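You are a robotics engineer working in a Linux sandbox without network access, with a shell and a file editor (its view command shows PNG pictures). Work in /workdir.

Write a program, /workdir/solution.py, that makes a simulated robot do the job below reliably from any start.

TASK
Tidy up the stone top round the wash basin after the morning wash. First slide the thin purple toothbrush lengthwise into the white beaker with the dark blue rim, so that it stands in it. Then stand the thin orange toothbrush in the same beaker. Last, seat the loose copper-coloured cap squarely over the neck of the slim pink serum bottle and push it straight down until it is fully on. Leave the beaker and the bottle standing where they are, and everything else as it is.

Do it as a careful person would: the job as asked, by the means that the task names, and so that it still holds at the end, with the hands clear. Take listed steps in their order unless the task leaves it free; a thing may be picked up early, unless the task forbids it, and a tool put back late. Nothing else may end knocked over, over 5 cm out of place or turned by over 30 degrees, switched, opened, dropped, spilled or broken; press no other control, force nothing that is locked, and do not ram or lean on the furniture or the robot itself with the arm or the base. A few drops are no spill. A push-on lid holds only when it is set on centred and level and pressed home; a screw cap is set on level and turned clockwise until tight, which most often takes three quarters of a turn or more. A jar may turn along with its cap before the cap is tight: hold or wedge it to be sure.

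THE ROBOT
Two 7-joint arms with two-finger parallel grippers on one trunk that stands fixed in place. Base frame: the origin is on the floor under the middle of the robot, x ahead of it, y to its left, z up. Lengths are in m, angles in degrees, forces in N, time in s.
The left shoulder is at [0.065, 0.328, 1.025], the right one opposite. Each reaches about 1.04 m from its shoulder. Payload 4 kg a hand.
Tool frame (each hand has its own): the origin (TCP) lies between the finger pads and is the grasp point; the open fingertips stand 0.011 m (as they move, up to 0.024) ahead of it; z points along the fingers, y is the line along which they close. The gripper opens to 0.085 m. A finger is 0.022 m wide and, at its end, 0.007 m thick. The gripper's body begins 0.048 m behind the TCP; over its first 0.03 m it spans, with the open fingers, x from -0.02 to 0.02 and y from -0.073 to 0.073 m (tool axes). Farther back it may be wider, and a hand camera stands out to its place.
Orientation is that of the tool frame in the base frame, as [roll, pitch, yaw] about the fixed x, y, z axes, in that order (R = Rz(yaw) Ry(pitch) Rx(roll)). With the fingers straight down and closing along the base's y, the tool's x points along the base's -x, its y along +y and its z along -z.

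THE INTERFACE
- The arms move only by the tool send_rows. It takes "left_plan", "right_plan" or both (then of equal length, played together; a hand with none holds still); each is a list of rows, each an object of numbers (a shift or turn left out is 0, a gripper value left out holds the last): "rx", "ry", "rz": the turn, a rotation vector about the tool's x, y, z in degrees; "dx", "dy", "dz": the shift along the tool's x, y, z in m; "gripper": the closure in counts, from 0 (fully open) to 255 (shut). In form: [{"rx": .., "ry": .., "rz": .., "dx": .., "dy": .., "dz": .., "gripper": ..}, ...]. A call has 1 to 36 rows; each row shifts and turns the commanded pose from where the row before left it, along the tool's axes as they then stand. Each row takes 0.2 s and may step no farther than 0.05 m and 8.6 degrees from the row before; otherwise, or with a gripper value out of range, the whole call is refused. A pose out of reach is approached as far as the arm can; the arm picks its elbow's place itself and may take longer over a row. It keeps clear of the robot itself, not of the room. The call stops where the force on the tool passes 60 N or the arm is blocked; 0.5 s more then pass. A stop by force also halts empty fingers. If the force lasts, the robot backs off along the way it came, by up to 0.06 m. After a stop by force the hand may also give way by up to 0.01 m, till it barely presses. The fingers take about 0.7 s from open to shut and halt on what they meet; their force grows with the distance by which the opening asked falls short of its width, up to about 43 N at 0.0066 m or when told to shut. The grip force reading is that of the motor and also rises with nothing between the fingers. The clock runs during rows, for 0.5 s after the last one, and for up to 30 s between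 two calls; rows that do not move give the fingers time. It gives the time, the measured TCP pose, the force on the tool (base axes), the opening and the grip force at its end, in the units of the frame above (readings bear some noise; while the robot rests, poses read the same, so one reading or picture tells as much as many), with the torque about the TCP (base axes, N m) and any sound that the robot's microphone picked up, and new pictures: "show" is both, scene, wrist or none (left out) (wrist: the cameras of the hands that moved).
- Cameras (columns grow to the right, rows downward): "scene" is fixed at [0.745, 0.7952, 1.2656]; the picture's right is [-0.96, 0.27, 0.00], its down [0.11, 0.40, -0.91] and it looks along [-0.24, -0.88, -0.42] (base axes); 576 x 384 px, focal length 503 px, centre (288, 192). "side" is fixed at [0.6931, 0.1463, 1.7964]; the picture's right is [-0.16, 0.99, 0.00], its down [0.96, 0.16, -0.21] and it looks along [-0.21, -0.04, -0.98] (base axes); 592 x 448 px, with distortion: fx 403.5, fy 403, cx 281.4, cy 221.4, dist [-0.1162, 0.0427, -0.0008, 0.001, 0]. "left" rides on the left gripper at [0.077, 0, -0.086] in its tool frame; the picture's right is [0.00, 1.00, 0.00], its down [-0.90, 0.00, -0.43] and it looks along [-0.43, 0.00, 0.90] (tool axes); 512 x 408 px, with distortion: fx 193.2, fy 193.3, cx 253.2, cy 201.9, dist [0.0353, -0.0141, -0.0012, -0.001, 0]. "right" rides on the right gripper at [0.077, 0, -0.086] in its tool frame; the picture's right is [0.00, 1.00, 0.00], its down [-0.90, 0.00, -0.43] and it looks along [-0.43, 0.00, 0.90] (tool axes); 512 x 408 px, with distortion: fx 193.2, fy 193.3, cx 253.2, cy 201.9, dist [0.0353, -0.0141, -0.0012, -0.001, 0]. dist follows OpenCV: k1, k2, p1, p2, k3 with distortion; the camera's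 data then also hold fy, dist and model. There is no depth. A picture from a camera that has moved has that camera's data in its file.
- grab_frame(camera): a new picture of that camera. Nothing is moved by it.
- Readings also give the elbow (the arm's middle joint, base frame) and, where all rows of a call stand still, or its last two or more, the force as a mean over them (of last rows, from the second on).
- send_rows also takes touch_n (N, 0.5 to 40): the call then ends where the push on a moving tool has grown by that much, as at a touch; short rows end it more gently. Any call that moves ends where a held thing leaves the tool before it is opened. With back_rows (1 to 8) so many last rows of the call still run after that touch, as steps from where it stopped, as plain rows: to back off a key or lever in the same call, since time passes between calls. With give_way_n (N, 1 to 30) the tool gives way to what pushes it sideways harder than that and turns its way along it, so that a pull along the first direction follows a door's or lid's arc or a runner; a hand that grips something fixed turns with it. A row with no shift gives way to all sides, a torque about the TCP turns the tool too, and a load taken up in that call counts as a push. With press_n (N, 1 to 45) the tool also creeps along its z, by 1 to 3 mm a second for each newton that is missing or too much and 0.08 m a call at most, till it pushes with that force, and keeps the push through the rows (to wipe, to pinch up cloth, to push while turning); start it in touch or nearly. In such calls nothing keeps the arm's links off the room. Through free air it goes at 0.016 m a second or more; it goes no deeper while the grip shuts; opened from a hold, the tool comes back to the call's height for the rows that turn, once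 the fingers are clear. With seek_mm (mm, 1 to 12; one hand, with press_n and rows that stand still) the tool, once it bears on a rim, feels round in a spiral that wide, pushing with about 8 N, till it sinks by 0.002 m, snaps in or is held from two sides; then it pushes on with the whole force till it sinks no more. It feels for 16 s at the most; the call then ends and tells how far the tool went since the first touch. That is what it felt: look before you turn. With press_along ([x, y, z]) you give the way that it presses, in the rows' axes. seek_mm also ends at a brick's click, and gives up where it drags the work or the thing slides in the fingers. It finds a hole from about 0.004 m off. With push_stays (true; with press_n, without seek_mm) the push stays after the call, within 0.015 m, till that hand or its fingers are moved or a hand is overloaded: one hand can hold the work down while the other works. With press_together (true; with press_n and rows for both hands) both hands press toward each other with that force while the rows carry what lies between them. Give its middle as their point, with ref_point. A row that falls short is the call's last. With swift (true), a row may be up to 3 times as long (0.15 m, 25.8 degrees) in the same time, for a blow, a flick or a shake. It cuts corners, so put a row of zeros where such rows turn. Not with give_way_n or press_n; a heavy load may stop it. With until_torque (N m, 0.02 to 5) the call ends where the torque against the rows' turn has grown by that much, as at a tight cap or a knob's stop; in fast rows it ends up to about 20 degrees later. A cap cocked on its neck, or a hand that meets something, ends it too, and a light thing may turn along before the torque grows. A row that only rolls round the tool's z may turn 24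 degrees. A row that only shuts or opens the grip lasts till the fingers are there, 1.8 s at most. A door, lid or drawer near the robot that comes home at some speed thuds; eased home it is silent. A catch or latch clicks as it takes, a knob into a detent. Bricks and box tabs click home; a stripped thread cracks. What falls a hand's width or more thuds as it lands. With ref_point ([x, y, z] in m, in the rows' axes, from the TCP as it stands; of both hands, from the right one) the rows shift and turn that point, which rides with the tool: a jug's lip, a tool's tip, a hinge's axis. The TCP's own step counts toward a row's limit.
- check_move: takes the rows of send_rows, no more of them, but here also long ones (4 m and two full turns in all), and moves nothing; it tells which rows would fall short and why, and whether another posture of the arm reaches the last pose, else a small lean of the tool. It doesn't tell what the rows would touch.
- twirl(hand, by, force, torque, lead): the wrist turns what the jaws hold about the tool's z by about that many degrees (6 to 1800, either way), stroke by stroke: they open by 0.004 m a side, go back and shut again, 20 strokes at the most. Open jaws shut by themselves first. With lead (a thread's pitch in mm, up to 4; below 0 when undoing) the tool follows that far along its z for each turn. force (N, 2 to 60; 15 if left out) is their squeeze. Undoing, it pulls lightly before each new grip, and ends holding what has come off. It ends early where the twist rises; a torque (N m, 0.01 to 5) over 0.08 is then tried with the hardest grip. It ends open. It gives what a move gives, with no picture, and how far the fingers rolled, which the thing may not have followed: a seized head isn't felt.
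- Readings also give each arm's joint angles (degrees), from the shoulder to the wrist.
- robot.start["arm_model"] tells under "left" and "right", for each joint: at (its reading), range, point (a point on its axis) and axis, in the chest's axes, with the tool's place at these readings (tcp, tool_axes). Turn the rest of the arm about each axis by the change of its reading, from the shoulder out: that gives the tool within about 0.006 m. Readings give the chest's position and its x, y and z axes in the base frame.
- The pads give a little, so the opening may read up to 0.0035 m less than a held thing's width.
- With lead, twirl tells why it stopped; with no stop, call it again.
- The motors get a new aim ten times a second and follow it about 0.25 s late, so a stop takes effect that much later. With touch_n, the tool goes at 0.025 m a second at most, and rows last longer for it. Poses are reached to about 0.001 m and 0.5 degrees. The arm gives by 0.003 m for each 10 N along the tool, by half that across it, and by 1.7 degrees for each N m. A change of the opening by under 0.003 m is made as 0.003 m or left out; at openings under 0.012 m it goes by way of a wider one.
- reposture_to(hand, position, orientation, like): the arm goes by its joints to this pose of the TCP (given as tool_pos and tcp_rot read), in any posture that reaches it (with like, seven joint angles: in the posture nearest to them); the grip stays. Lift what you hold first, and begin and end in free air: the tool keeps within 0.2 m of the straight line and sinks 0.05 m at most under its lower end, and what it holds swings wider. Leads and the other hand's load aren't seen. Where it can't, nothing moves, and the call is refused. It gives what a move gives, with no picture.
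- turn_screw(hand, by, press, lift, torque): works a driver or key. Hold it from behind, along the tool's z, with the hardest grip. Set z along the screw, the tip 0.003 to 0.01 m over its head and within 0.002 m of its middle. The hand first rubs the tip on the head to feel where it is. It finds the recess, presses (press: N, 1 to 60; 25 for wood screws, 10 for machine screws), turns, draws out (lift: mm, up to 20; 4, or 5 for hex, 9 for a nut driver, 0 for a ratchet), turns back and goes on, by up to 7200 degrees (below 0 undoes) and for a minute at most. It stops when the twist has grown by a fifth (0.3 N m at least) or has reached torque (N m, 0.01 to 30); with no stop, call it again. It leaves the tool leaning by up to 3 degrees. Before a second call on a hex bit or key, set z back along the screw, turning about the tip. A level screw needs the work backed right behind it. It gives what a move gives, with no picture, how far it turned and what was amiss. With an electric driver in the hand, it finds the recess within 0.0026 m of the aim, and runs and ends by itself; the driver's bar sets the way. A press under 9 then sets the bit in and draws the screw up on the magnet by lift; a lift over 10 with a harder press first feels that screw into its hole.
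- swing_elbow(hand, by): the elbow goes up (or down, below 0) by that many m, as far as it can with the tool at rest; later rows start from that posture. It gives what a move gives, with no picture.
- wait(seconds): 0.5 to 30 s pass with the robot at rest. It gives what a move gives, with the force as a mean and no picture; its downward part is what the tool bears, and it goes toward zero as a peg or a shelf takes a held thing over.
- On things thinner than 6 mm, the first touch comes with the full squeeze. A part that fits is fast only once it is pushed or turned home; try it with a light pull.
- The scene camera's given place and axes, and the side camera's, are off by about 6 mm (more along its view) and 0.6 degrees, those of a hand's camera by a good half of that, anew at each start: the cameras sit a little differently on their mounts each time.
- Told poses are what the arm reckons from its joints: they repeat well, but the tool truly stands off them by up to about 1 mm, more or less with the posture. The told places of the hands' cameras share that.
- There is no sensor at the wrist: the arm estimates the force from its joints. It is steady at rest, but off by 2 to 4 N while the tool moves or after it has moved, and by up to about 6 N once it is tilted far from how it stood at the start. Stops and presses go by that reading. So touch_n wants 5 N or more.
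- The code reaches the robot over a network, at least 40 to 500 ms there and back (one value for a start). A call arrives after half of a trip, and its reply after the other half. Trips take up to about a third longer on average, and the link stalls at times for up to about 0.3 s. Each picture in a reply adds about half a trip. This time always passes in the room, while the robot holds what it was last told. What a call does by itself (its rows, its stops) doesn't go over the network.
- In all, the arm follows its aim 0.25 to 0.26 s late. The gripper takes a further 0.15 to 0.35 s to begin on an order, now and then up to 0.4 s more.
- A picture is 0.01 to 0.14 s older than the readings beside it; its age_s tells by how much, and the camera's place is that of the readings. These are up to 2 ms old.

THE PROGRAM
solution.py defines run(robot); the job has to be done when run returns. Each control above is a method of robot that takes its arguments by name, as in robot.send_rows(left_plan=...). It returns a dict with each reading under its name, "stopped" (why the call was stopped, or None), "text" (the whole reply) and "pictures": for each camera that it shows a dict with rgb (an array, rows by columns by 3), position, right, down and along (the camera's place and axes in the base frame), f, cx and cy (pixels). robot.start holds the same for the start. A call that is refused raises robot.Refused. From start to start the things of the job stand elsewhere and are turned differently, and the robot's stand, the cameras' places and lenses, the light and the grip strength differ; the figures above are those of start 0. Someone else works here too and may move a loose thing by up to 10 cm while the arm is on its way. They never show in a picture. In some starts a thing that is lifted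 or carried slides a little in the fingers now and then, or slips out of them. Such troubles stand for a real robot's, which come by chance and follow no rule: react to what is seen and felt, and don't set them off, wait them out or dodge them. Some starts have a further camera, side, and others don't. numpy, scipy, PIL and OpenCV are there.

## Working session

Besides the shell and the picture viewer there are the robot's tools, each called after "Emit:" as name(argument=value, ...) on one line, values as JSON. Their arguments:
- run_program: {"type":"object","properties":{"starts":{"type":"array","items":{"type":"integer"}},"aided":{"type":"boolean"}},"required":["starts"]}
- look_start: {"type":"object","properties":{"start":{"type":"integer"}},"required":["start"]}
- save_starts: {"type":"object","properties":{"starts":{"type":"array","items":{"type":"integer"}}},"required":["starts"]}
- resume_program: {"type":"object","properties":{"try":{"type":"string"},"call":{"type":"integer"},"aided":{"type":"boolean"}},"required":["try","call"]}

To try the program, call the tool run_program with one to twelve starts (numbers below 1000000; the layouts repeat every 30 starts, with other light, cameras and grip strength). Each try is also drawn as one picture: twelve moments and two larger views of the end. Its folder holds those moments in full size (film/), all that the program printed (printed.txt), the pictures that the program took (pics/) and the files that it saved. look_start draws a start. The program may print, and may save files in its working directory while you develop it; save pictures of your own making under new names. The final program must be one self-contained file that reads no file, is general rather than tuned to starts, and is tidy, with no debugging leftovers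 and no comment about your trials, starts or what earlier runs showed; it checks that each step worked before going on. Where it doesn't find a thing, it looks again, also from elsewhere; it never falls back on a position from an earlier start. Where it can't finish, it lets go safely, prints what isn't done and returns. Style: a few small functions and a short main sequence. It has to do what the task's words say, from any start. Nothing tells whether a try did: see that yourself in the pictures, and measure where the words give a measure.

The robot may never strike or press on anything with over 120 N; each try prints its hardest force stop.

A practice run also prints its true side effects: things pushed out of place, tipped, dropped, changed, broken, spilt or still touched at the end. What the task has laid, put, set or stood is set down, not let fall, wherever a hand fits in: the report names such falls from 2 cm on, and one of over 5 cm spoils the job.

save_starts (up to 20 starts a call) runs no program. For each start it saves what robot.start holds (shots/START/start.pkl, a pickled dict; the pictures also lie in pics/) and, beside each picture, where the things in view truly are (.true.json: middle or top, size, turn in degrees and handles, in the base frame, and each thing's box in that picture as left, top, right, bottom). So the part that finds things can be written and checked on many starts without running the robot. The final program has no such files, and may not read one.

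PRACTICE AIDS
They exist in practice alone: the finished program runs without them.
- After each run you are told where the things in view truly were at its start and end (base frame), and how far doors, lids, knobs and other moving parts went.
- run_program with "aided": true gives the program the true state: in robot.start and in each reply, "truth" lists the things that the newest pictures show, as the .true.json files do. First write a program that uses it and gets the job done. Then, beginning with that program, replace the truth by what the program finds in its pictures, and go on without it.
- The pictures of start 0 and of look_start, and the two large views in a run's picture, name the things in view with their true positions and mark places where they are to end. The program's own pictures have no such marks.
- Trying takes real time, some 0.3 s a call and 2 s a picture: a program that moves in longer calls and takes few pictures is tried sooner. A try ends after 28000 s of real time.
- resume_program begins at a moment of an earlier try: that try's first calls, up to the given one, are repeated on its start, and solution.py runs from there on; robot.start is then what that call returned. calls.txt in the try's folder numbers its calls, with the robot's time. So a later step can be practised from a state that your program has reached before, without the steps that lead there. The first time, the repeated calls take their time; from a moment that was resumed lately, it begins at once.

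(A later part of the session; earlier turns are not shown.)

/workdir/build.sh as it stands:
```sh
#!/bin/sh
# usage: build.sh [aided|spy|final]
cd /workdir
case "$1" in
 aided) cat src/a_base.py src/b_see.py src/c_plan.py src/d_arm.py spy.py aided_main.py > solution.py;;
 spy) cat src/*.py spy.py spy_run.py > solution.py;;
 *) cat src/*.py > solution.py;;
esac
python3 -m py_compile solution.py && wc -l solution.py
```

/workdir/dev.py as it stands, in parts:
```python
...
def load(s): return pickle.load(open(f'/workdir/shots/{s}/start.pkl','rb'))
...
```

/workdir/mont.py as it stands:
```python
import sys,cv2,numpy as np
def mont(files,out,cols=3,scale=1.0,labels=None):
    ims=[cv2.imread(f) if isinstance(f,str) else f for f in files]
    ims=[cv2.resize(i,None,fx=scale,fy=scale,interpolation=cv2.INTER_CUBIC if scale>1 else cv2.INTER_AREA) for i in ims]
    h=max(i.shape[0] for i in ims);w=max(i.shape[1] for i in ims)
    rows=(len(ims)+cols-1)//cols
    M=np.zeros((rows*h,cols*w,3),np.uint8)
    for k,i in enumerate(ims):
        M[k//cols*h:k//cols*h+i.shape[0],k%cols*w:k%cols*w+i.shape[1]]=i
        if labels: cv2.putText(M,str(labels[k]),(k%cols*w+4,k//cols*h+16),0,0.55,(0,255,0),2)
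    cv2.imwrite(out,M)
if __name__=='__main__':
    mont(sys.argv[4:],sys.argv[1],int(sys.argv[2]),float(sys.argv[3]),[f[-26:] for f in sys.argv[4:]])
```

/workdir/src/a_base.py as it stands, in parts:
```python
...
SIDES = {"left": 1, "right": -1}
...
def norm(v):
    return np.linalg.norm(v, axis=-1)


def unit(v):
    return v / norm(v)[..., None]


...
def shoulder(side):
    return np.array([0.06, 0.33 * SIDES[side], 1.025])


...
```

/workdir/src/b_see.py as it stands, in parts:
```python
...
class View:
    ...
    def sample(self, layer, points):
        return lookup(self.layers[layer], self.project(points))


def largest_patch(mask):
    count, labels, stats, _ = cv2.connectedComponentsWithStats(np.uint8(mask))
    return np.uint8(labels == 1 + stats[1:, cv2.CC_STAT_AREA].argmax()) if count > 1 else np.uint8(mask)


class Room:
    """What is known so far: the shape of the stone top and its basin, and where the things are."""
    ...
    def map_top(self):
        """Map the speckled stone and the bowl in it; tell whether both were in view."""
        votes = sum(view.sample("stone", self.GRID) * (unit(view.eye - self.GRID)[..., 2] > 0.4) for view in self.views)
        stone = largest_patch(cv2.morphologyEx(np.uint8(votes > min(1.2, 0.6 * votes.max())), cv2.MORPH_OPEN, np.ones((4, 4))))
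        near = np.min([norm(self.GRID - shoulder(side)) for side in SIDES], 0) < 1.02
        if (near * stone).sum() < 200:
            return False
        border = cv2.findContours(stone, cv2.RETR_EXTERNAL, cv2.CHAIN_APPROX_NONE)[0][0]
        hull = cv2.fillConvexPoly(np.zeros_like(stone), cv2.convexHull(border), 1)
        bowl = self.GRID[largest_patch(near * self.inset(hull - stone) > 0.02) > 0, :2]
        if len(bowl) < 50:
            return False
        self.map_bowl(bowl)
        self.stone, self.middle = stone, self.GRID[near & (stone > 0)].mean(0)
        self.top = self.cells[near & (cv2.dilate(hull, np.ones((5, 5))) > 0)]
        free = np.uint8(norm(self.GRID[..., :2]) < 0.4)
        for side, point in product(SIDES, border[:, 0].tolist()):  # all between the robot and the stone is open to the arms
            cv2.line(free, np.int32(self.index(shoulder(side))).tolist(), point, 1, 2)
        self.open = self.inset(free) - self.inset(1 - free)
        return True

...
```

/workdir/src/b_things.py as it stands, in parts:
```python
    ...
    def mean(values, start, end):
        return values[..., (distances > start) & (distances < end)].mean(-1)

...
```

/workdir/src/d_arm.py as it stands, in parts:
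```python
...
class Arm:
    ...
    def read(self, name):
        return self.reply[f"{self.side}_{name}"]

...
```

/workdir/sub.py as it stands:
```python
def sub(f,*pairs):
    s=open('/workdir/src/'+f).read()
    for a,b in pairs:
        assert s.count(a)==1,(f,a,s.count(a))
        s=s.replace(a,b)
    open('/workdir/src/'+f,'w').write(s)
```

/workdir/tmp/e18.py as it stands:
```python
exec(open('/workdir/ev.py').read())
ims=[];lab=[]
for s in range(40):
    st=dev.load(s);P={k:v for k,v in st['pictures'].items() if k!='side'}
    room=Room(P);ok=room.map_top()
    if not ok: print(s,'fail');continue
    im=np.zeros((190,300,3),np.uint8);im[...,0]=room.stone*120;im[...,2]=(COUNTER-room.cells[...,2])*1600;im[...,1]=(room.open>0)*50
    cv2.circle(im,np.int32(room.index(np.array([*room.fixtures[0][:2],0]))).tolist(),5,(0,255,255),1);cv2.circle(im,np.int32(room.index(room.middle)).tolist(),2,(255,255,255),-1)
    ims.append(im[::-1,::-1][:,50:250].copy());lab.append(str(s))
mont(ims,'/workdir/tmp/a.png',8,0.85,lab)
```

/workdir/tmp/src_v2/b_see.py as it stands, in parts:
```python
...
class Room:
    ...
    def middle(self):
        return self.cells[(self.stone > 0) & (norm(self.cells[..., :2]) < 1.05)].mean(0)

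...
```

View /workdir/tmp/a.png

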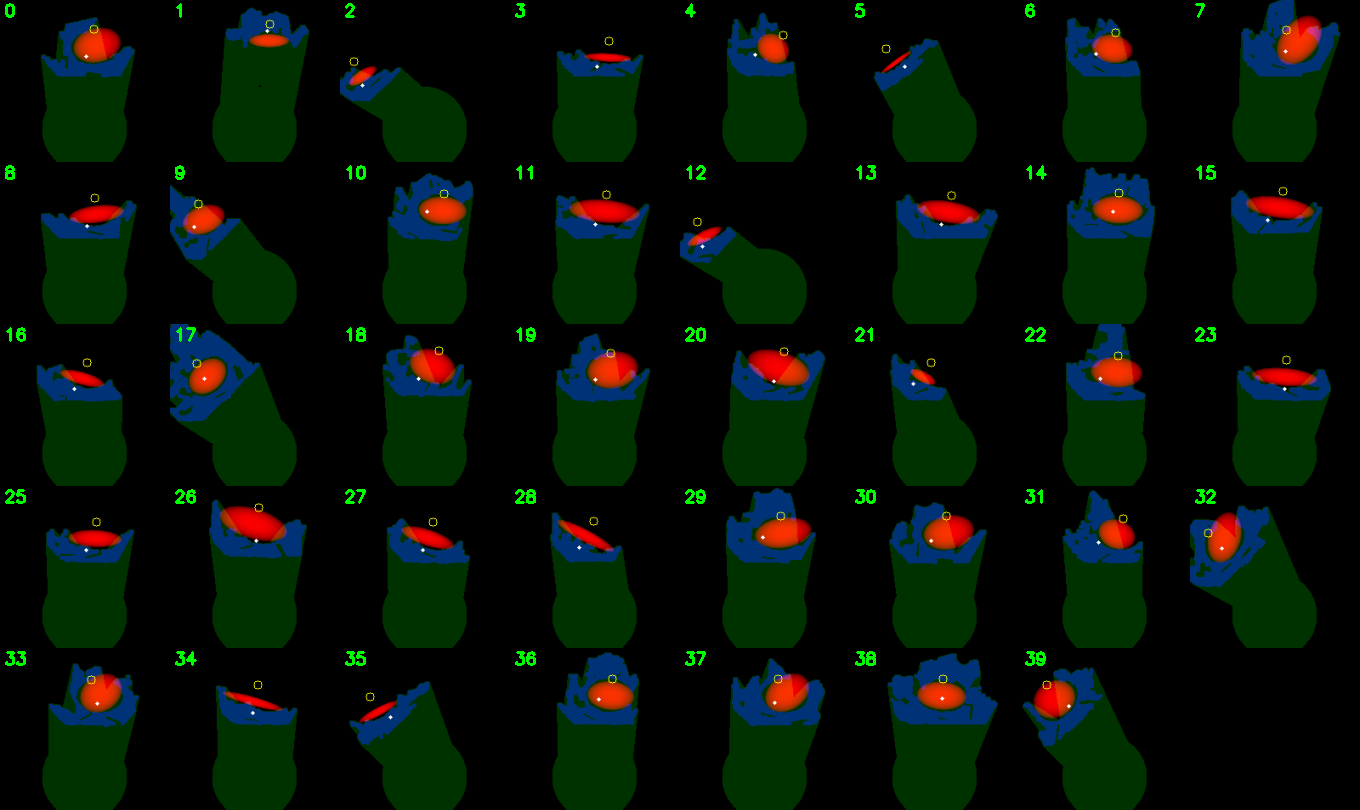

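```bash
cd /workdir; python3 - <<'E'
exec(open('/workdir/ev.py').read())
for s in (24,21,2,12,5):
    st=dev.load(s);P={k:v for k,v in st['pictures'].items() if k!='side'};self=Room(P)
    votes = sum(view.sample("stone", self.GRID) * (unit(view.eye - self.GRID)[..., 2] > 0.4) for view in self.views)
    stone = largest_patch(cv2.morphologyEx(np.uint8(votes > min(1.2, 0.6 * votes.max())), cv2.MORPH_OPEN, np.ones((4, 4))))
    near = np.min([norm(self.GRID - shoulder(side)) for side in SIDES], 0) < 1.02
    print(s,list(st['pictures']),(near*stone).sum(),self.GRID[near&(stone>0)].mean(0)*100,Room(st['pictures']).middle*100,st['left_tool_pos'],st['right_tool_pos'])
    if s==24: mont([p['rgb'][...,::-1].copy() for p in st['pictures'].values()],'/workdir/tmp/a.png',2,0.9)
E
```

```text
24 ['scene', 'right', 'left', 'side'] 860 [ 51.8 -37.1  80.4] [ 60.2 -64.4  80.4] [0.3744, -0.0388, 1.1018] [0.4415, -0.5376, 1.1123]
21 ['scene', 'right', 'left', 'side'] 1565 [65.7 20.2 80.4] [74.6 -5.4 80.4] [0.5057, 0.3708, 1.0731] [0.4478, -0.1024, 1.1159]
2 ['scene', 'right', 'left', 'side'] 1570 [41.6 58.9 80.4] [65.2 48.5 80.4] [0.3335, 0.5146, 1.0868] [0.3756, 0.0222, 1.0499]
12 ['scene', 'right', 'left', 'side'] 1518 [42.3 58.7 80.4] [68.4 49.9 80.4] [0.4517, 0.6017, 1.0776] [0.3723, 0.0534, 1.0501]
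5 ['scene', 'right', 'left', 'side'] 1282 [58.9 28.6 80.4] [67.2 37.8 80.4] [0.4119, 0.4724, 1.0964] [0.3761, 0.005, 1.1004]
```

View /workdir/tmp/a.png

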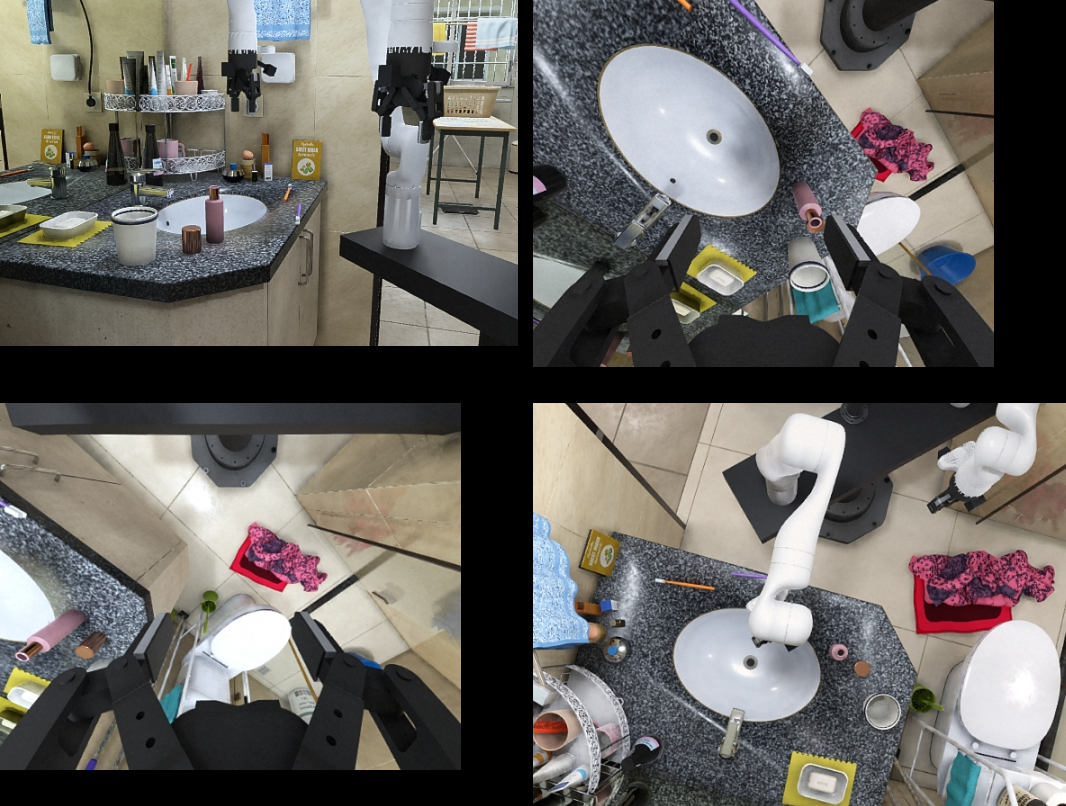

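```bash
cd /workdir; python3 - <<'E'
from sub import sub
sub('b_see.py',('''        stone = largest_patch(cv2.morphologyEx(np.uint8(votes > min(1.2, 0.6 * votes.max())), cv2.MORPH_OPEN, np.ones((4, 4))))''',
'''        stone = largest_patch(cv2.morphologyEx(np.uint8(votes > min(1.2, 0.2 * len(self.views))), cv2.MORPH_OPEN, np.ones((4, 4))))'''),
('''            return False
        border =''','''            return False
        self.stone, self.middle = stone, self.GRID[near & (stone > 0)].mean(0)
        border ='''),
('''        self.stone, self.middle = stone, self.GRID[near & (stone > 0)].mean(0)
        self.top''','''        self.top'''))
E
python3 tmp/e18.py; python3 - <<'E'
exec(open('/workdir/ev.py').read())
for s in range(40):
    st=dev.load(s);P={k:v for k,v in st['pictures'].items() if k!='side'}
    print(s,'side' in st['pictures'],(Room(P).middle[:2]*100).round(),(Room(st['pictures']).middle[:2]*100).round(),end=' | ' if s%2==0 else '\n')
E
```

```text
0 True [73. -7.] [ 75. -10.] | 1 True [ 75. -14.] [ 76. -16.]
2 True [65. 48.] [68. 50.] | 3 True [ 74. -12.] [ 75. -11.]
4 True [74. -8.] [ 77. -14.] | 5 True [70. 40.] [69. 45.]
6 True [74. -6.] [ 76. -12.] | 7 True [ 76. -18.] [ 76. -18.]
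8 True [75. -6.] [ 76. -11.] | 9 True [71. 48.] [69. 51.]
10 True [ 74. -11.] [ 75. -14.] | 11 True [ 75. -11.] [ 76. -14.]
12 True [67. 48.] [69. 50.] | 13 True [ 74. -10.] [ 77. -14.]
14 True [ 75. -12.] [ 75. -12.] | 15 True [76. -6.] [ 79. -10.]
16 True [75. -3.] [76. -4.] | 17 True [70. 49.] [70. 50.]
18 True [76. -8.] [ 78. -11.] | 19 True [ 73. -13.] [ 75. -16.]
20 True [ 76. -17.] [ 76. -19.] | 21 True [74. -4.] [77. -9.]
22 True [ 76. -11.] [ 77. -14.] | 23 True [ 71. -13.] [ 76. -14.]
24 True [ 62. -62.] [ 53. -71.] | 25 True [ 73. -10.] [ 75. -15.]
26 True [78. -5.] [78. -7.] | 27 True [ 75. -14.] [ 76. -15.]
28 True [74. -5.] [ 76. -10.] | 29 True [ 75. -12.] [ 76. -14.]
30 True [73. -6.] [74. -8.] | 31 True [ 75. -10.] [ 76. -13.]
32 True [68. 50.] [68. 52.] | 33 True [ 74. -14.] [ 75. -15.]
34 True [ 75. -10.] [ 77. -14.] | 35 True [71. 43.] [70. 48.]
36 True [ 76. -13.] [ 76. -15.] | 37 True [ 74. -17.] [ 75. -19.]
38 True [75. -6.] [75. -8.] | 39 True [71. 45.] [71. 47.]
```

View /workdir/tmp/a.png

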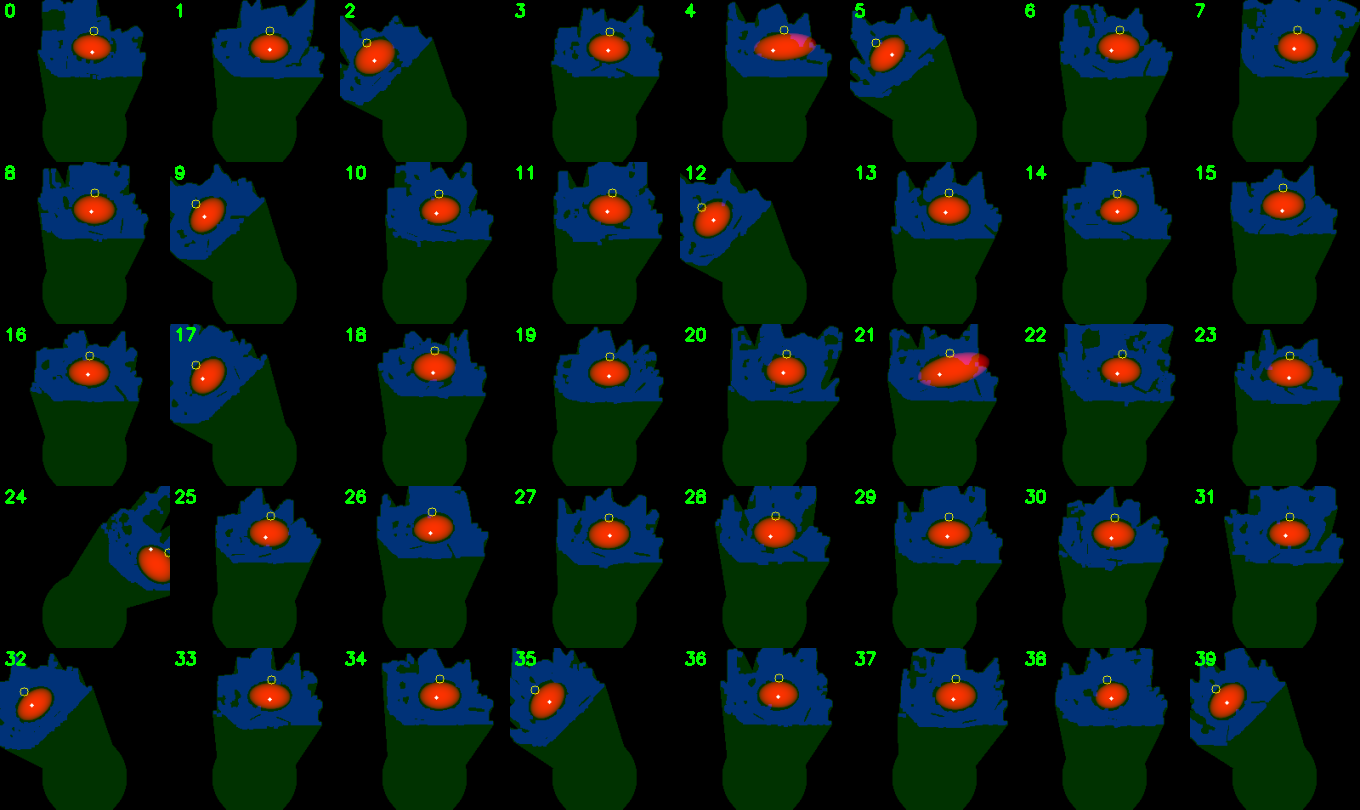

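```bash
cd /workdir; ./build.sh spy
```

```text
1115 solution.py
```

Emit:
run_program(starts=[7,16,22,24], aided=true)

```text
start 7: the program ran to its end; ended at 231 s after 90 calls; force stops 0; side effects: none; picture: runs/013_start7/film.png
truly, at the start (base frame, m): toothbrush middle [0.571, -0.052, 0.812], turned -104.0 degrees; white beaker top [0.858, 0.201, 0.808], turned -167.0 degrees; toothbrush middle [0.518, -0.348, 0.812], turned -79.0 degrees; serum bottle middle [0.863, 0.044, 0.871], turned 161.0 degrees; serum cap middle [0.666, 0.2, 0.831], turned -90.0 degrees
truly, at the end (base frame, m): toothbrush middle [0.876, 0.211, 0.888], turned 7.0 degrees; white beaker top [0.857, 0.201, 0.808], turned -167.0 degrees; toothbrush middle [0.876, 0.19, 0.889], turned 2.0 degrees; serum bottle middle [0.858, 0.045, 0.871], turned 162.0 degrees
truly, parts that move: switch box cover turns from 0 (shut) to 120 (open) degrees: -0 at the start, -0 to -0 on the way, -0 at the end; basin tap lever turns from 0 (shut) to 25 (open) degrees: -0 at the start, -0 to -0 on the way, -0 at the end; vanity left door turns from 0 (shut) to 100 (open) degrees: 0 at the start, 0 to 0 on the way, 0 at the end; vanity right door turns from 0 (shut) to 84 (open) degrees: 0 at the start, 0 to 0 on the way, 0 at the end
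Done.

start 16: the program ran to its end; ended at 231 s after 101 calls; force stops 0; side effects: none; picture: runs/013_start16/film.png
truly, at the start (base frame, m): toothbrush middle [0.536, 0.222, 0.812], turned 71.0 degrees; white beaker top [0.803, 0.365, 0.808], turned -157.0 degrees; toothbrush middle [0.557, -0.358, 0.812], turned -140.0 degrees; serum bottle middle [0.709, 0.211, 0.871], turned 103.0 degrees
truly, at the end (base frame, m): toothbrush middle [0.82, 0.353, 0.885], turned -20.0 degrees; white beaker top [0.804, 0.365, 0.808], turned -157.0 degrees; toothbrush middle [0.824, 0.366, 0.888], turned -19.0 degrees; serum bottle middle [0.711, 0.212, 0.871], turned 103.0 degrees; face mask sachet middle [0.572, -0.528, 0.878], turned 180.0 degrees
truly, parts that move: switch box cover turns from 0 (shut) to 120 (open) degrees: -0 at the start, -0 to -0 on the way, -0 at the end; basin tap lever turns from 0 (shut) to 25 (open) degrees: -0 at the start, -0 to -0 on the way, -0 at the end
Done.

start 22: the program ran to its end; ended at 219 s after 84 calls; force stops 0; side effects: none; picture: runs/013_start22/film.png
truly, at the start (base frame, m): toothbrush middle [0.546, -0.094, 0.812], turned 97.0 degrees; white beaker top [0.887, 0.199, 0.808], turned 178.0 degrees; toothbrush middle [0.571, -0.344, 0.812], turned -117.0 degrees; serum bottle middle [0.768, 0.25, 0.871], turned -112.0 degrees
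truly, at the end (base frame, m): toothbrush middle [0.903, 0.211, 0.887], turned 45.0 degrees; white beaker top [0.888, 0.201, 0.808], turned 177.0 degrees; toothbrush middle [0.869, 0.187, 0.883], turned -128.0 degrees; serum bottle middle [0.768, 0.251, 0.871], turned -112.0 degrees
truly, parts that move: switch box cover turns from 0 (shut) to 120 (open) degrees: -0 at the start, -0 to -0 on the way, -0 at the end; vanity left door turns from 0 (shut) to 100 (open) degrees: 0 at the start, 0 to 0 on the way, 0 at the end; basin tap lever turns from 0 (shut) to 25 (open) degrees: -0 at the start, -0 to -0 on the way, -0 at the end
Done.

start 24: the program ran to its end; ended at 193 s after 85 calls; force stops 0; side effects: none; picture: runs/013_start24/film.png
truly, at the start (base frame, m): toothbrush middle [0.273, -0.518, 0.812], turned 54.0 degrees; white beaker top [0.766, -0.418, 0.808], turned -161.0 degrees; toothbrush middle [0.18, -0.725, 0.812], turned -128.0 degrees; serum bottle middle [0.569, -0.439, 0.871], turned -23.0 degrees; serum cap middle [0.643, -0.404, 0.831], turned -135.0 degrees; basin tap lever middle [0.641, -0.828, 0.9], turned to -0.0 degrees (shut 0.0, open 25.0); toothbrush beaker middle [0.766, -0.418, 0.857], turned -161.0 degrees
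truly, at the end (base frame, m): toothbrush middle [0.783, -0.423, 0.887], turned -22.0 degrees; white beaker top [0.766, -0.417, 0.808], turned -160.0 degrees; toothbrush middle [0.778, -0.433, 0.888], turned -23.0 degrees; serum bottle middle [0.569, -0.439, 0.871], turned -25.0 degrees; serum cap middle [0.569, -0.439, 0.937], turned 170.0 degrees
truly, parts that move: basin tap lever turns from 0 (shut) to 25 (open) degrees: -0 at the start, -0 to -0 on the way, -0 at the end; switch box cover turns from 0 (shut) to 120 (open) degrees: -0 at the start, -0 to -0 on the way, -0 at the end; vanity left door turns from 0 (shut) to 100 (open) degrees: 0 at the start, 0 to 0 on the way, 0 at the end; shampoo pump slides from 0 (shut) to 14 (open) mm: -0 at the start, -0 to -0 on the way, -0 at the end
Done.
```

```bash
cd /workdir; for s in 7 16 22 24; do echo == $s; grep -v "^  #" runs/013_start$s/trace.txt | grep -v "^COST" | cut -c1-330; done
```

```text
== 7
LOCATE beaker 3 True q 0.88 [0.859 0.204 0.804] [1.5 3.1]
LOCATE bottle 3 True q 0.68 [0.864 0.046 0.804] [1.1 1.6]
LOCATE cap 3 True q 0.61 [0.668 0.202 0.804] [1.9 2.2]
LOCATE purple 3 True q 1.52 [ 0.574 -0.049  0.81 ] [ 3.   2.8 -2.5]
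LOCATE orange 3 True q 1.43 [ 0.519 -0.345  0.81 ] [ 0.6  2.7 -2.5]
LOCATE purple 1 True q 1.58 [ 0.571 -0.052  0.81 ] [-0.2 -0.1 -2.5]
LOCATE purple 1 True q 1.54 [ 0.571 -0.051  0.81 ] [-0.2  0.9 -2.5]
CHANGE purple [0.   0.   0.07] yaw -103.0 -103.0 tilt 0 t 54.0 55.8 pick_up:purple
PICKED purple left None
LOCATE beaker 1 True q 0.83 [0.859 0.202 0.804] [1.1 0.8]
TURN -1.75 tail-true [-3.1  1.   1.8]
MOVED False 0.9 0.41 5
LOCATE beaker 1 True q 0.78 [0.859 0.201 0.804] [0.7 0.4]
STANDING purple (array([-0.033,  0.001,  0.009]), array([0.57, 0.07, 0.82])) 7.0 [0.808, 0.968]
LOCATE orange 1 True q 1.56 [ 0.518 -0.347  0.81 ] [-0.4  0.7 -2.5]
LOCATE orange 1 True q 1.57 [ 0.517 -0.346  0.81 ] [-0.5  1.7 -2.5]
CHANGE orange [0.   0.   0.07] yaw -79.0 -79.0 tilt 0 t 120.8 122.6 pick_up:orange
PICKED orange right None
LOCATE beaker 1 True q 0.79 [0.859 0.203 0.804] [0.6 1.9]
STANDING purple (array([-0.033, -0.001,  0.009]), array([0.57, 0.09, 0.82])) 7.0 [0.808, 0.968]
REFUSED reposture_to it found no way there; nothing moved {'hand': 'right', 'position': [0.8963298573907739, 0.15820327813487436, 1.1340000000000001], 'like': [29.938037433385116, 57.640878376004345, 0.0, 43.207933458140694, 77.89046653536843, -1.0752628456482964, -88.49998522193361], 'orientation': [-135.0, -74.89042487765951, 
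TURN -0.75 tail-true [-2.  -0.4 -0.1]
MOVED False 0.81 0.75 0
LOCATE beaker 1 True q 0.77 [0.859 0.203 0.804] [1.7 1.9]
STANDING purple (array([-0.033, -0.001,  0.009]), array([0.57, 0.09, 0.82])) 7.0 [0.808, 0.968]
STANDING orange (array([-0.031, -0.012,  0.009]), array([0.56, 0.02, 0.83])) 2.0 [0.808, 0.97]
LOCATE cap 1 True q 0.76 [0.665 0.2   0.804] [-1.1 -0.5]
LOCATE cap 1 True q 0.76 [0.665 0.201 0.804] [-1.1  0.9]
CHANGE cap [-0.001 -0.001  0.069] yaw -90.0 -86.0 tilt 1 t 187.1 188.9 pick_up:cap
PICKED cap left 45
LOCATE bottle 1 True q 0.78 [0.864 0.044 0.804] [ 1.4 -0.1]
SIGHT err [ 1.7 -0.4] tilt 45 0
CHANGE bottle [-0.003  0.001  0.001] yaw 161.0 161.0 tilt 2 t 199.8 205.0 slip_on:
LOCATE cap 1 True q 0.73 [0.86  0.047 0.909] [1.9 1.6]
LOCATE beaker 1 True q 0.68 [0.859 0.201 0.804] [1.6 0.4]
STANDING purple (array([-0.033,  0.001,  0.009]), array([0.57, 0.08, 0.82])) 7.0 [0.808, 0.968]
STANDING orange (array([-0.031, -0.012,  0.009]), array([0.56, 0.02, 0.83])) 2.0 [0.808, 0.97]
== 16
LOCATE beaker 3 True q 0.93 [0.808 0.367 0.804] [4.5 2.1]
LOCATE bottle 3 True q 0.82 [0.712 0.211 0.804] [3.3 0.1]
LOCATE cap 3 True q 0.62 [0.695 0.279 0.804] [5.1 0.6]
LOCATE purple 3 True q 1.34 [0.54 0.22 0.81] [ 3.5 -2.3 -2.5]
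LOCATE orange 3 True q 1.49 [ 0.561 -0.356  0.81 ] [ 3.7  2.3 -2.5]
LOCATE purple 1 True q 1.56 [0.535 0.223 0.81 ] [-0.6  0.8 -2.5]
LOCATE purple 1 True q 1.39 [0.535 0.221 0.81 ] [-0.6 -1.2 -2.5]
CHANGE purple [0.    0.001 0.07 ] yaw 71.0 71.0 tilt 0 t 45.5 47.1 pick_up:purple
PICKED purple left None
LOCATE beaker 1 True q 0.63 [0.805 0.367 0.804] [2.3 1.9]
TURN -1.5 tail-true [-3.4  0.1  1.5]
MOVED False 0.91 0.63 1
LOCATE beaker 1 True q 0.58 [0.806 0.367 0.804] [2.2 1.6]
STANDING purple (array([-0.032,  0.009,  0.009]), array([ 0.55, -0.18,  0.82])) -18.0 [0.808, 0.962]
LOCATE orange 1 True q 1.51 [ 0.559 -0.357  0.81 ] [ 1.7  1.3 -2.5]
LOCATE orange 1 True q 1.5 [ 0.559 -0.358  0.81 ] [ 1.6  0.4 -2.5]
CHANGE orange [0.   0.   0.07] yaw -140.0 -140.0 tilt 0 t 106.2 107.9 pick_up:orange
PICKED orange right relay
LOCATE orange 1 True q 1.57 [ 0.564 -0.11   0.81 ] [ 0.2  0.3 -2.5]
LOCATE orange 1 True q 1.38 [ 0.563 -0.112  0.81 ] [-0.5 -1.7 -2.5]
PICKED orange left None
LOCATE beaker 1 True q 0.62 [0.806 0.367 0.804] [1.6 1.8]
STANDING purple (array([-0.032,  0.01 ,  0.009]), array([ 0.55, -0.19,  0.82])) -18.0 [0.808, 0.962]
REFUSED reposture_to it found no way there; nothing moved {'hand': 'left', 'position': [0.8520328419263536, 0.37502057984156406, 1.1340000000000001], 'like': [-13.66096454939731, 35.37990711393915, 0.0, 83.82679065000916, 68.1317446305049, -29.930396397181127, -57.04133540817913], 'orientation': [180.0, -74.89042487765953, -14.9
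TURN -1.75 tail-true [-3.9  1.3  1. ]
MOVED False 0.83 0.41 3
LOCATE beaker 1 True q 0.49 [0.806 0.367 0.804] [1.8 2.1]
STANDING orange (array([-0.028,  0.018,  0.009]), array([ 0.53, -0.19,  0.82])) -19.0 [0.808, 0.968]
STANDING purple (array([-0.032,  0.008,  0.009]), array([ 0.54, -0.21,  0.82])) -20.0 [0.808, 0.963]
LOCATE cap 1 True q 0.75 [0.691 0.279 0.804] [1.1 1.3]
LOCATE cap 1 True q 0.76 [0.691 0.279 0.804] [0.6 1.3]
CHANGE cap [0.   0.   0.07] yaw -90.0 -90.0 tilt 0 t 197.8 199.4 pick_up:cap
PICKED cap left 25
LOCATE bottle 1 True q 1.0 [0.71  0.212 0.804] [0.8 0.7]
SIGHT err [1.6 0.4] tilt 25 0
LOCATE cap 1 True q 0.66 [0.714 0.215 0.909] [3.2 3.1]
LOCATE beaker 1 True q 0.49 [0.806 0.367 0.804] [1.6 2.3]
STANDING orange (array([-0.028,  0.018,  0.009]), array([ 0.53, -0.19,  0.82])) -19.0 [0.808, 0.968]
STANDING purple (array([-0.032,  0.008,  0.009]), array([ 0.53, -0.21,  0.82])) -20.0 [0.808, 0.963]
== 22
LOCATE beaker 3 True q 0.97 [0.89  0.201 0.804] [3.2 2.4]
LOCATE bottle 3 True q 0.67 [0.77  0.252 0.804] [1.8 1.9]
LOCATE cap 3 True q 0.7 [0.693 0.162 0.804] [3.3 1.6]
LOCATE purple 3 True q 1.52 [ 0.548 -0.094  0.81 ] [ 2.4  0.4 -2.5]
LOCATE orange 3 True q 1.52 [ 0.573 -0.342  0.81 ] [ 1.9  2.  -2.5]
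LOCATE purple 1 True q 1.53 [ 0.546 -0.094  0.81 ] [ 0.5  0.4 -2.5]
LOCATE purple 1 True q 1.15 [ 0.546 -0.087  0.81 ] [ 0.   7.4 -2.5]
CHANGE purple [0.   0.   0.07] yaw 97.0 97.0 tilt 0 t 46.2 48.0 pick_up:purple
PICKED purple left None
LOCATE beaker 1 True q 0.75 [0.888 0.2   0.804] [0.7 0.9]
TURN 0.0 tail-true [-2.3 -1.6 -0.5]
MOVED False 0.83 0.4 0
LOCATE beaker 1 True q 0.83 [0.887 0.2   0.804] [0.3 1.1]
STANDING purple (array([-0.021, -0.025,  0.009]), array([0.41, 0.41, 0.82])) 45.0 [0.808, 0.965]
LOCATE orange 1 True q 1.55 [ 0.574 -0.342  0.81 ] [ 2.7  2.1 -2.5]
LOCATE orange 1 True q 1.54 [ 0.575 -0.337  0.81 ] [ 3.8  7.  -2.5]
CHANGE orange [0.   0.   0.07] yaw -118.0 -118.0 tilt 0 t 109.3 111.1 pick_up:orange
PICKED orange right None
LOCATE beaker 1 True q 0.95 [0.889 0.201 0.804] [1.7 2.4]
STANDING purple (array([-0.021, -0.025,  0.009]), array([0.41, 0.41, 0.82])) 45.0 [0.808, 0.965]
TURN -1.5 tail-true [-3.9 -3.2  1.3]
MOVED False 0.8 0.76 3
LOCATE beaker 1 True q 0.91 [0.889 0.202 0.804] [1.1 1. ]
STANDING orange (array([0.009, 0.032, 0.009]), array([-0.33, -0.44,  0.83])) -128.0 [0.804, 0.962]
STANDING purple (array([-0.021, -0.026,  0.009]), array([0.4 , 0.41, 0.82])) 45.0 [0.808, 0.965]
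LOCATE cap 1 True q 0.74 [0.691 0.158 0.804] [ 1.1 -1.6]
LOCATE cap 1 True q 0.74 [0.691 0.16  0.804] [ 0.8 -0.2]
CHANGE cap [0.    0.    0.069] yaw -90.0 -90.0 tilt 0 t 180.1 181.9 pick_up:cap
PICKED cap left 20
LOCATE bottle 1 True q 1.02 [0.768 0.251 0.804] [-0.3  0.7]
SIGHT err [-1.4  1.1] tilt 20 0
LOCATE cap 1 True q 0.76 [0.768 0.252 0.909] [0.1 1.3]
LOCATE beaker 1 True q 0.81 [0.889 0.202 0.804] [0.9 0.6]
STANDING orange (array([0.013, 0.03 , 0.009]), array([-0.36, -0.43,  0.83])) -128.0 [0.804, 0.962]
STANDING purple (array([-0.021, -0.026,  0.009]), array([0.4 , 0.41, 0.82])) 45.0 [0.808, 0.965]
== 24
LOCATE beaker 3 True q 0.89 [ 0.769 -0.419  0.804] [ 3.2 -1.5]
LOCATE bottle 3 True q 0.99 [ 0.571 -0.439  0.804] [ 1.6 -0.1]
LOCATE cap 3 True q 0.74 [ 0.645 -0.405  0.804] [ 1.7 -0.9]
LOCATE purple 3 True q 1.17 [ 0.275 -0.519  0.81 ] [ 1.9 -1.1 -2.5]
LOCATE orange 3 True q 1.49 [ 0.181 -0.725  0.81 ] [ 0.7  0.4 -2.5]
LOCATE purple 1 True q 1.47 [ 0.273 -0.519  0.81 ] [-0.2 -1.  -2.5]
LOCATE purple 1 True q 1.53 [ 0.271 -0.521  0.81 ] [-2.2 -3.  -2.5]
CHANGE purple [0.    0.001 0.07 ] yaw 54.0 54.0 tilt 5 t 37.0 38.6 pick_up:purple
PICKED purple right None
LOCATE beaker 1 True q 0.82 [ 0.767 -0.418  0.804] [0.9 0. ]
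TURN -0.5 tail-true [-2.3  1.4  1. ]
MOVED False 0.64 0.58 1
LOCATE beaker 1 True q 0.75 [ 0.767 -0.418  0.804] [ 0.6 -1.4]
STANDING purple (array([-0.03 ,  0.013,  0.009]), array([ 0.53, -0.23,  0.82])) -23.0 [0.808, 0.965]
LOCATE orange 1 True q 1.55 [ 0.182 -0.725  0.81 ] [ 1.5 -0.5 -2.5]
LOCATE orange 1 True q 1.54 [ 0.182 -0.723  0.81 ] [ 1.6  2.4 -2.5]
CHANGE orange [ 0.001 -0.001  0.07 ] yaw -129.0 -129.0 tilt 0 t 97.1 98.7 pick_up:orange
PICKED orange right None
LOCATE beaker 1 True q 0.74 [ 0.767 -0.418  0.804] [ 0.8 -1.2]
STANDING purple (array([-0.03 ,  0.013,  0.009]), array([ 0.53, -0.22,  0.82])) -23.0 [0.808, 0.965]
REFUSED reposture_to it found no way there; nothing moved {'hand': 'right', 'position': [0.7937171166360434, -0.4568509828166727, 1.1340000000000001], 'like': [2.7181953687313753, 30.42267566570429, 0.0, 93.00226176478365, -66.2257188057661, -34.76481770865268, 52.29162860187571], 'orientation': [180.0, -74.89042487765951, -30.0
TURN -0.25 tail-true [-2.  -0.4  1.4]
MOVED False 0.67 0.59 4
LOCATE beaker 1 True q 0.64 [ 0.767 -0.418  0.804] [ 0.7 -1.2]
STANDING orange (array([-0.032,  0.006,  0.009]), array([ 0.51, -0.25,  0.83])) -23.0 [0.808, 0.968]
STANDING purple (array([-0.03 ,  0.013,  0.009]), array([ 0.54, -0.21,  0.82])) -22.0 [0.808, 0.965]
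LOCATE cap 1 True q 0.62 [ 0.643 -0.404  0.804] [-0.1  0.1]
LOCATE cap 1 True q 0.58 [ 0.644 -0.404  0.804] [0.5 0.1]
CHANGE cap [0.    0.001 0.069] yaw -135.0 -135.0 tilt 0 t 156.5 158.1 pick_up:cap
PICKED cap right -10
LOCATE bottle 1 True q 0.98 [ 0.57  -0.439  0.804] [ 0.8 -0.3]
SIGHT err [ 0.1 -0.2] tilt -10 1
LOCATE cap 1 True q 0.65 [ 0.573 -0.438  0.909] [3.6 1.3]
LOCATE beaker 1 True q 0.67 [ 0.767 -0.418  0.804] [ 0.6 -1.2]
STANDING orange (array([-0.032,  0.006,  0.009]), array([ 0.51, -0.25,  0.83])) -23.0 [0.808, 0.968]
STANDING purple (array([-0.03 ,  0.013,  0.009]), array([ 0.54, -0.21,  0.82])) -22.0 [0.808, 0.965]
```

View /workdir/runs/013_start7/film.png

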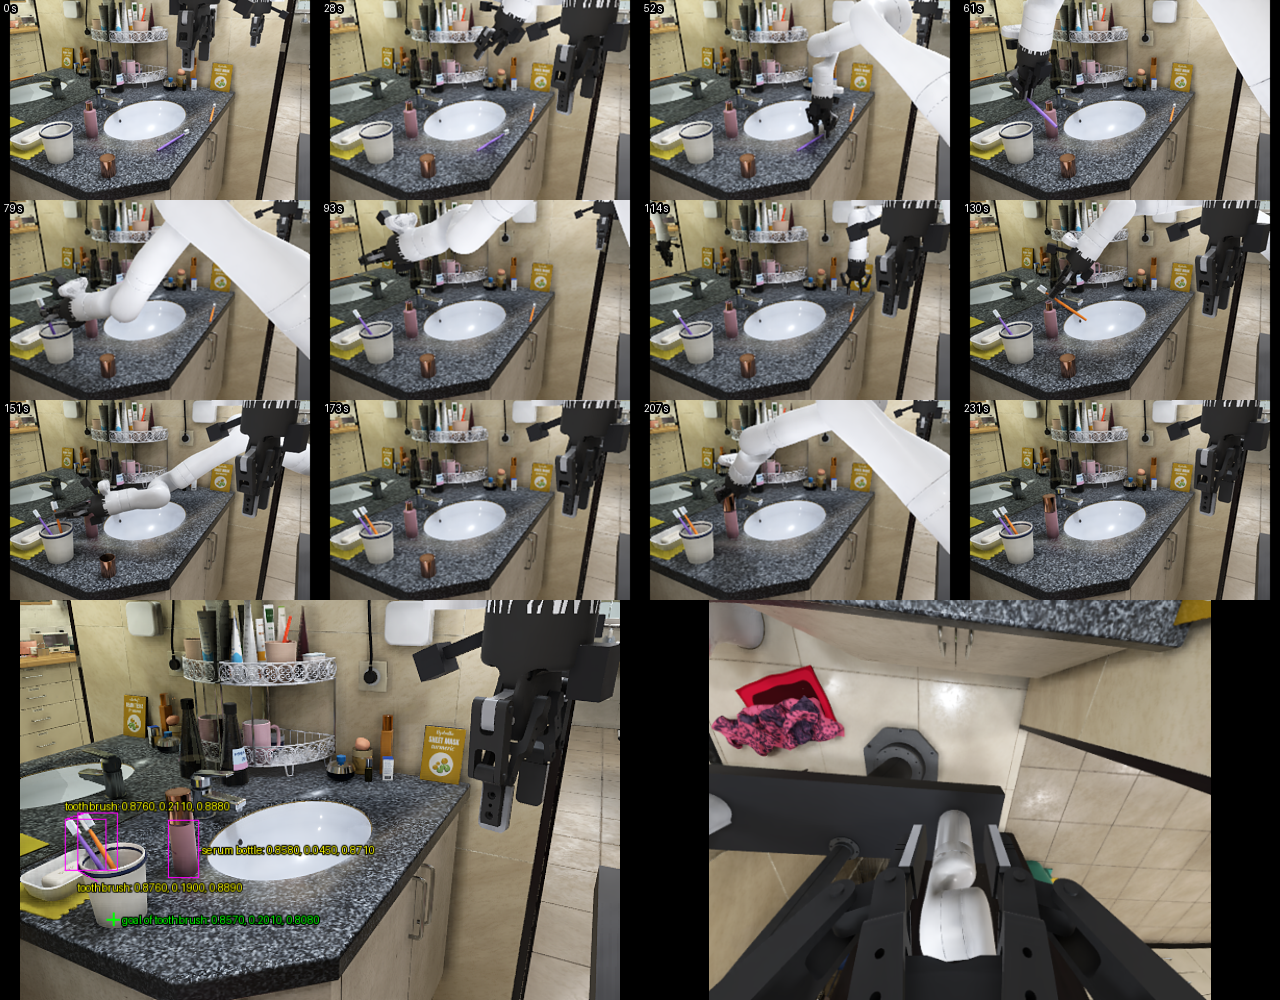

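```bash
cd /workdir; for s in 7 16 24; do echo == $s; grep -B4 -A16 REFUSED runs/013_start$s/trace.txt | grep "^  #\|REFUSED" | cut -c1-150; done
```

```text
== 7
  #51 132.4 send_ r [0.7497, 0.13, 1.1329] F[-2.2, -1.4, 1.8] op0.0101 q[31, 49, -7, 28, 7, 61, -2]  
REFUSED reposture_to it found no way there; nothing moved {'hand': 'right', 'position': [0.8963298573907739, 0.15820327813487436, 1.1340000000000001],
  #53 136.0 send_ r [0.8966, 0.1595, 1.0862] F[-1.9, -1.3, 3.1] op0.0101 q[28, 60, -3, 46, 4, -6, -12]  
  #55 138.3 send_ r [0.893, 0.1589, 1.072] F[-3.3, -0.5, 3.9] op0.0101 q[29, 60, -2, 48, 4, -7, -12]  
  #56 143.9 send_ r [0.8642, 0.1659, 0.9649] F[-1.7, 0.6, 2.8] op0.0101 q[32, 64, 2, 59, -1, -22, -12]  
  #57 148.2 send_ r [0.8591, 0.1687, 0.9436] F[-2.8, 0.4, 5.0] op0.0101 q[34, 66, 4, 60, -1, -25, -13] stopped in row 17 (right hand): TOUCH 
  #58 150.5 send_ r [0.8588, 0.1683, 0.9435] F[-1.8, -0.1, 4.3] op0.0101 q[34, 66, 4, 60, -1, -25, -13] stopped in row 7 (right hand): TOUCH 
  #60 153.0 send_ r [0.8596, 0.1682, 0.9424] F[-2.8, 0.1, 3.6] op0.038 q[34, 66, 4, 60, -1, -25, -13]  
  #61 155.4 send_ r [0.8203, 0.1449, 0.9425] F[-3.5, -0.1, 5.0] op0.038 q[34, 61, 4, 73, -1, -33, -13]  
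  #62 158.3 send_ r [0.8207, 0.1452, 1.1342] F[-5.1, -1.3, 3.2] op0.038 q[34, 46, 3, 66, -1, -11, -12]  
  #63 162.9 repos r [0.749, 0.1315, 1.1332] F[-2.3, -1.5, 1.6] op0.038 q[33, 49, -1, 27, 1, 61, 0]  
  #64 165.2 send_ r [0.7496, 0.1323, 1.0241] F[-1.5, -1.5, 1.3] op0.038 q[33, 49, -2, 48, 2, 42, -1]  
== 16
  #64 149.7 send_ l [0.7232, 0.363, 1.1332] F[-1.1, -1.7, -2.0] op0.0099 q[-11, 38, -22, 41, 15, 82, -6]  
REFUSED reposture_to it found no way there; nothing moved {'hand': 'left', 'position': [0.8520328419263536, 0.37502057984156406, 1.1340000000000001], 
  #66 153.5 send_ l [0.852, 0.3749, 1.0875] F[-3.3, -1.6, -5.5] op0.0099 q[-42, 51, -54, 85, 15, -9, 27]  
  #67 156.9 swing l [0.8521, 0.3748, 1.0878] F[-1.6, -1.6, -5.4] op0.0099 q[-21, 39, -12, 86, 58, -27, -39]  
  #69 158.8 send_ l [0.8484, 0.376, 1.073] F[-2.3, -2.9, -5.9] op0.0099 q[-21, 40, -12, 87, 57, -27, -38]  
  #70 164.1 send_ l [0.8195, 0.3842, 0.9669] F[-0.9, -0.7, -5.1] op0.0099 q[-19, 47, -6, 96, 44, -40, -21]  
  #71 168.4 send_ l [0.8138, 0.3859, 0.9434] F[-2.2, -3.2, -3.8] op0.0099 q[-19, 49, -4, 98, 42, -44, -18] stopped in row 18 (left hand): TOUCH 
  #72 170.3 send_ l [0.8134, 0.3859, 0.9435] F[-2.0, -3.2, -6.1] op0.0099 q[-19, 49, -4, 98, 41, -44, -18] stopped in row 6 (left hand): TOUCH 
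  #74 172.3 send_ l [0.8142, 0.3859, 0.9435] F[-1.7, -3.2, -5.7] op0.038 q[-19, 49, -4, 98, 41, -44, -18]  
  #75 174.6 send_ l [0.7703, 0.3974, 0.943] F[-1.5, -1.4, -5.9] op0.038 q[-21, 46, -4, 106, 42, -50, -15]  
  #76 177.3 send_ l [0.7708, 0.3978, 1.1349] F[-1.1, -3.5, -5.7] op0.038 q[-28, 27, -14, 97, 69, -29, -49]  
  #77 183.7 repos l [0.723, 0.3627, 1.1342] F[-0.7, -1.2, -2.0] op0.038 q[-3, 36, -1, 42, 0, 81, 0]  
  #78 185.6 send_ l [0.7226, 0.3634, 1.0463] F[-0.8, -0.8, -0.8] op0.038 q[-3, 35, -1, 59, 1, 64, 0]  
== 24
  #47 107.7 send_ r [0.6966, -0.4104, 1.1335] F[-1.5, 0.7, 1.1] op0.01 q[-10, 37, -10, 39, 7, 88, -2]  
REFUSED reposture_to it found no way there; nothing moved {'hand': 'right', 'position': [0.7937171166360434, -0.4568509828166727, 1.1340000000000001],
  #49 111.6 send_ r [0.7942, -0.4576, 1.0877] F[-3.9, -0.5, 0.5] op0.01 q[43, 55, 76, 97, 35, -14, -88]  
  #50 116.6 swing r [0.794, -0.4572, 1.0871] F[-5.1, -0.4, 0.7] op0.01 q[21, 36, 28, 97, -54, -25, 26]  
  #52 118.4 send_ r [0.7905, -0.4549, 1.0734] F[-4.3, 0.1, 0.7] op0.01 q[20, 36, 27, 98, -51, -27, 23]  
  #53 123.7 send_ r [0.7648, -0.4411, 0.966] F[-5.2, -1.4, 1.1] op0.01 q[18, 46, 20, 106, -41, -43, 7]  
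  #54 127.9 send_ r [0.759, -0.4372, 0.9424] F[-3.2, 0.1, 1.8] op0.01 q[18, 48, 19, 108, -41, -47, 4] stopped in row 18 (right hand): TOUCH 
  #55 129.6 send_ r [0.7598, -0.4372, 0.9426] F[-3.3, 0.5, 1.9] op0.01 q[18, 48, 19, 108, -40, -46, 4] stopped in row 5 (right hand): TOUCH 
  #57 131.5 send_ r [0.7598, -0.4372, 0.9427] F[-3.8, 0.6, 1.1] op0.0379 q[18, 48, 19, 108, -40, -46, 4]  
  #58 133.7 send_ r [0.7206, -0.4154, 0.9426] F[-4.3, 0.0, 0.6] op0.0379 q[21, 46, 18, 115, -42, -50, 3]  
  #59 136.4 send_ r [0.7205, -0.4143, 1.1341] F[-3.5, -0.7, 0.3] op0.0379 q[31, 24, 31, 107, -65, -29, 39]  
  #60 143.2 repos r [0.6976, -0.41, 1.1334] F[-0.7, -0.2, 1.4] op0.0379 q[-6, 37, 1, 39, -1, 88, 0]  
  #61 144.8 send_ r [0.6962, -0.4106, 1.0635] F[-0.7, 0.3, 1.2] op0.0379 q[-6, 35, 1, 54, -1, 74, 0]  
```

```bash
cd /workdir; cat > solution.py <<'E'
import numpy as np
from scipy.spatial.transform import Rotation
def run(robot):
    k={'hand': 'right', 'position': [0.7937171166360434, -0.4568509828166727, 1.134], 'like': [2.7181953687313753, 30.42267566570429, 0.0, 93.00226176478365, -66.2257188057661, -34.76481770865268, 52.29162860187571], 'orientation': [180.0, -74.89042487765951, -30.0]}
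    for dz in (0,0.02,0.04,0.06,0.09,0.12):
        try:
            r=robot.reposture_to(**dict(k,position=k['position'][:2]+[1.134+dz]));print(dz,'ok',r['right_joint angles'],r['t']);return
        except robot.Refused as e: print(dz,e)
E
sed -n 45,50p runs/013_start24/calls.txt | cut -c1-200
```

```text
45 105.3 s grab_frame
46 106.0 s grab_frame
47 107.7 s send_rows
48 111.6 s send_rows
49 116.6 s swing_elbow
50 116.8 s grab_frame
```

Emit:
resume_program(try="013_start24", call=47)

```text
start 24: the program ran to its end; ended at 109 s after 6 calls; force stops 0; side effects: orange toothbrush is still touched; picture: runs/014_start24/film.png
truly, at the start (base frame, m): toothbrush middle [0.273, -0.518, 0.812], turned 54.0 degrees; white beaker top [0.766, -0.418, 0.808], turned -161.0 degrees; toothbrush middle [0.18, -0.725, 0.812], turned -128.0 degrees; serum bottle middle [0.569, -0.439, 0.871], turned -23.0 degrees; serum cap middle [0.643, -0.404, 0.831], turned -135.0 degrees; basin tap lever middle [0.641, -0.828, 0.9], turned to -0.0 degrees (shut 0.0, open 25.0); toothbrush beaker middle [0.766, -0.418, 0.857], turned -161.0 degrees
truly, at the end (base frame, m): toothbrush middle [0.782, -0.424, 0.887], turned -23.0 degrees; white beaker top [0.766, -0.417, 0.808], turned -160.0 degrees; toothbrush middle [0.66, -0.406, 1.107], turned -7.0 degrees; serum bottle middle [0.569, -0.439, 0.871], turned -23.0 degrees; toothbrush beaker middle [0.766, -0.417, 0.857], turned -160.0 degrees; serum cap middle [0.643, -0.404, 0.831], turned -135.0 degrees; soap bar middle [0.87, -0.661, 0.824], turned -135.0 degrees; soap dish middle [0.87, -0.661, 0.825], turned -135.0 degrees
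truly, parts that move: basin tap lever turns from 0 (shut) to 25 (open) degrees: -0 at the start, -0 to -0 on the way, -0 at the end; switch box cover turns from 0 (shut) to 120 (open) degrees: -0 at the start, -0 to -0 on the way, -0 at the end; vanity left door turns from 0 (shut) to 100 (open) degrees: 0 at the start, 0 to 0 on the way, 0 at the end; shampoo pump slides from 0 (shut) to 14 (open) mm: -0 at the start, -0 to -0 on the way, -0 at the end
0 it found no way there; nothing moved
0.02 it found no way there; nothing moved
0.04 it found no way there; nothing moved
0.06 it found no way there; nothing moved
0.09 it found no way there; nothing moved
0.12 it found no way there; nothing moved
```

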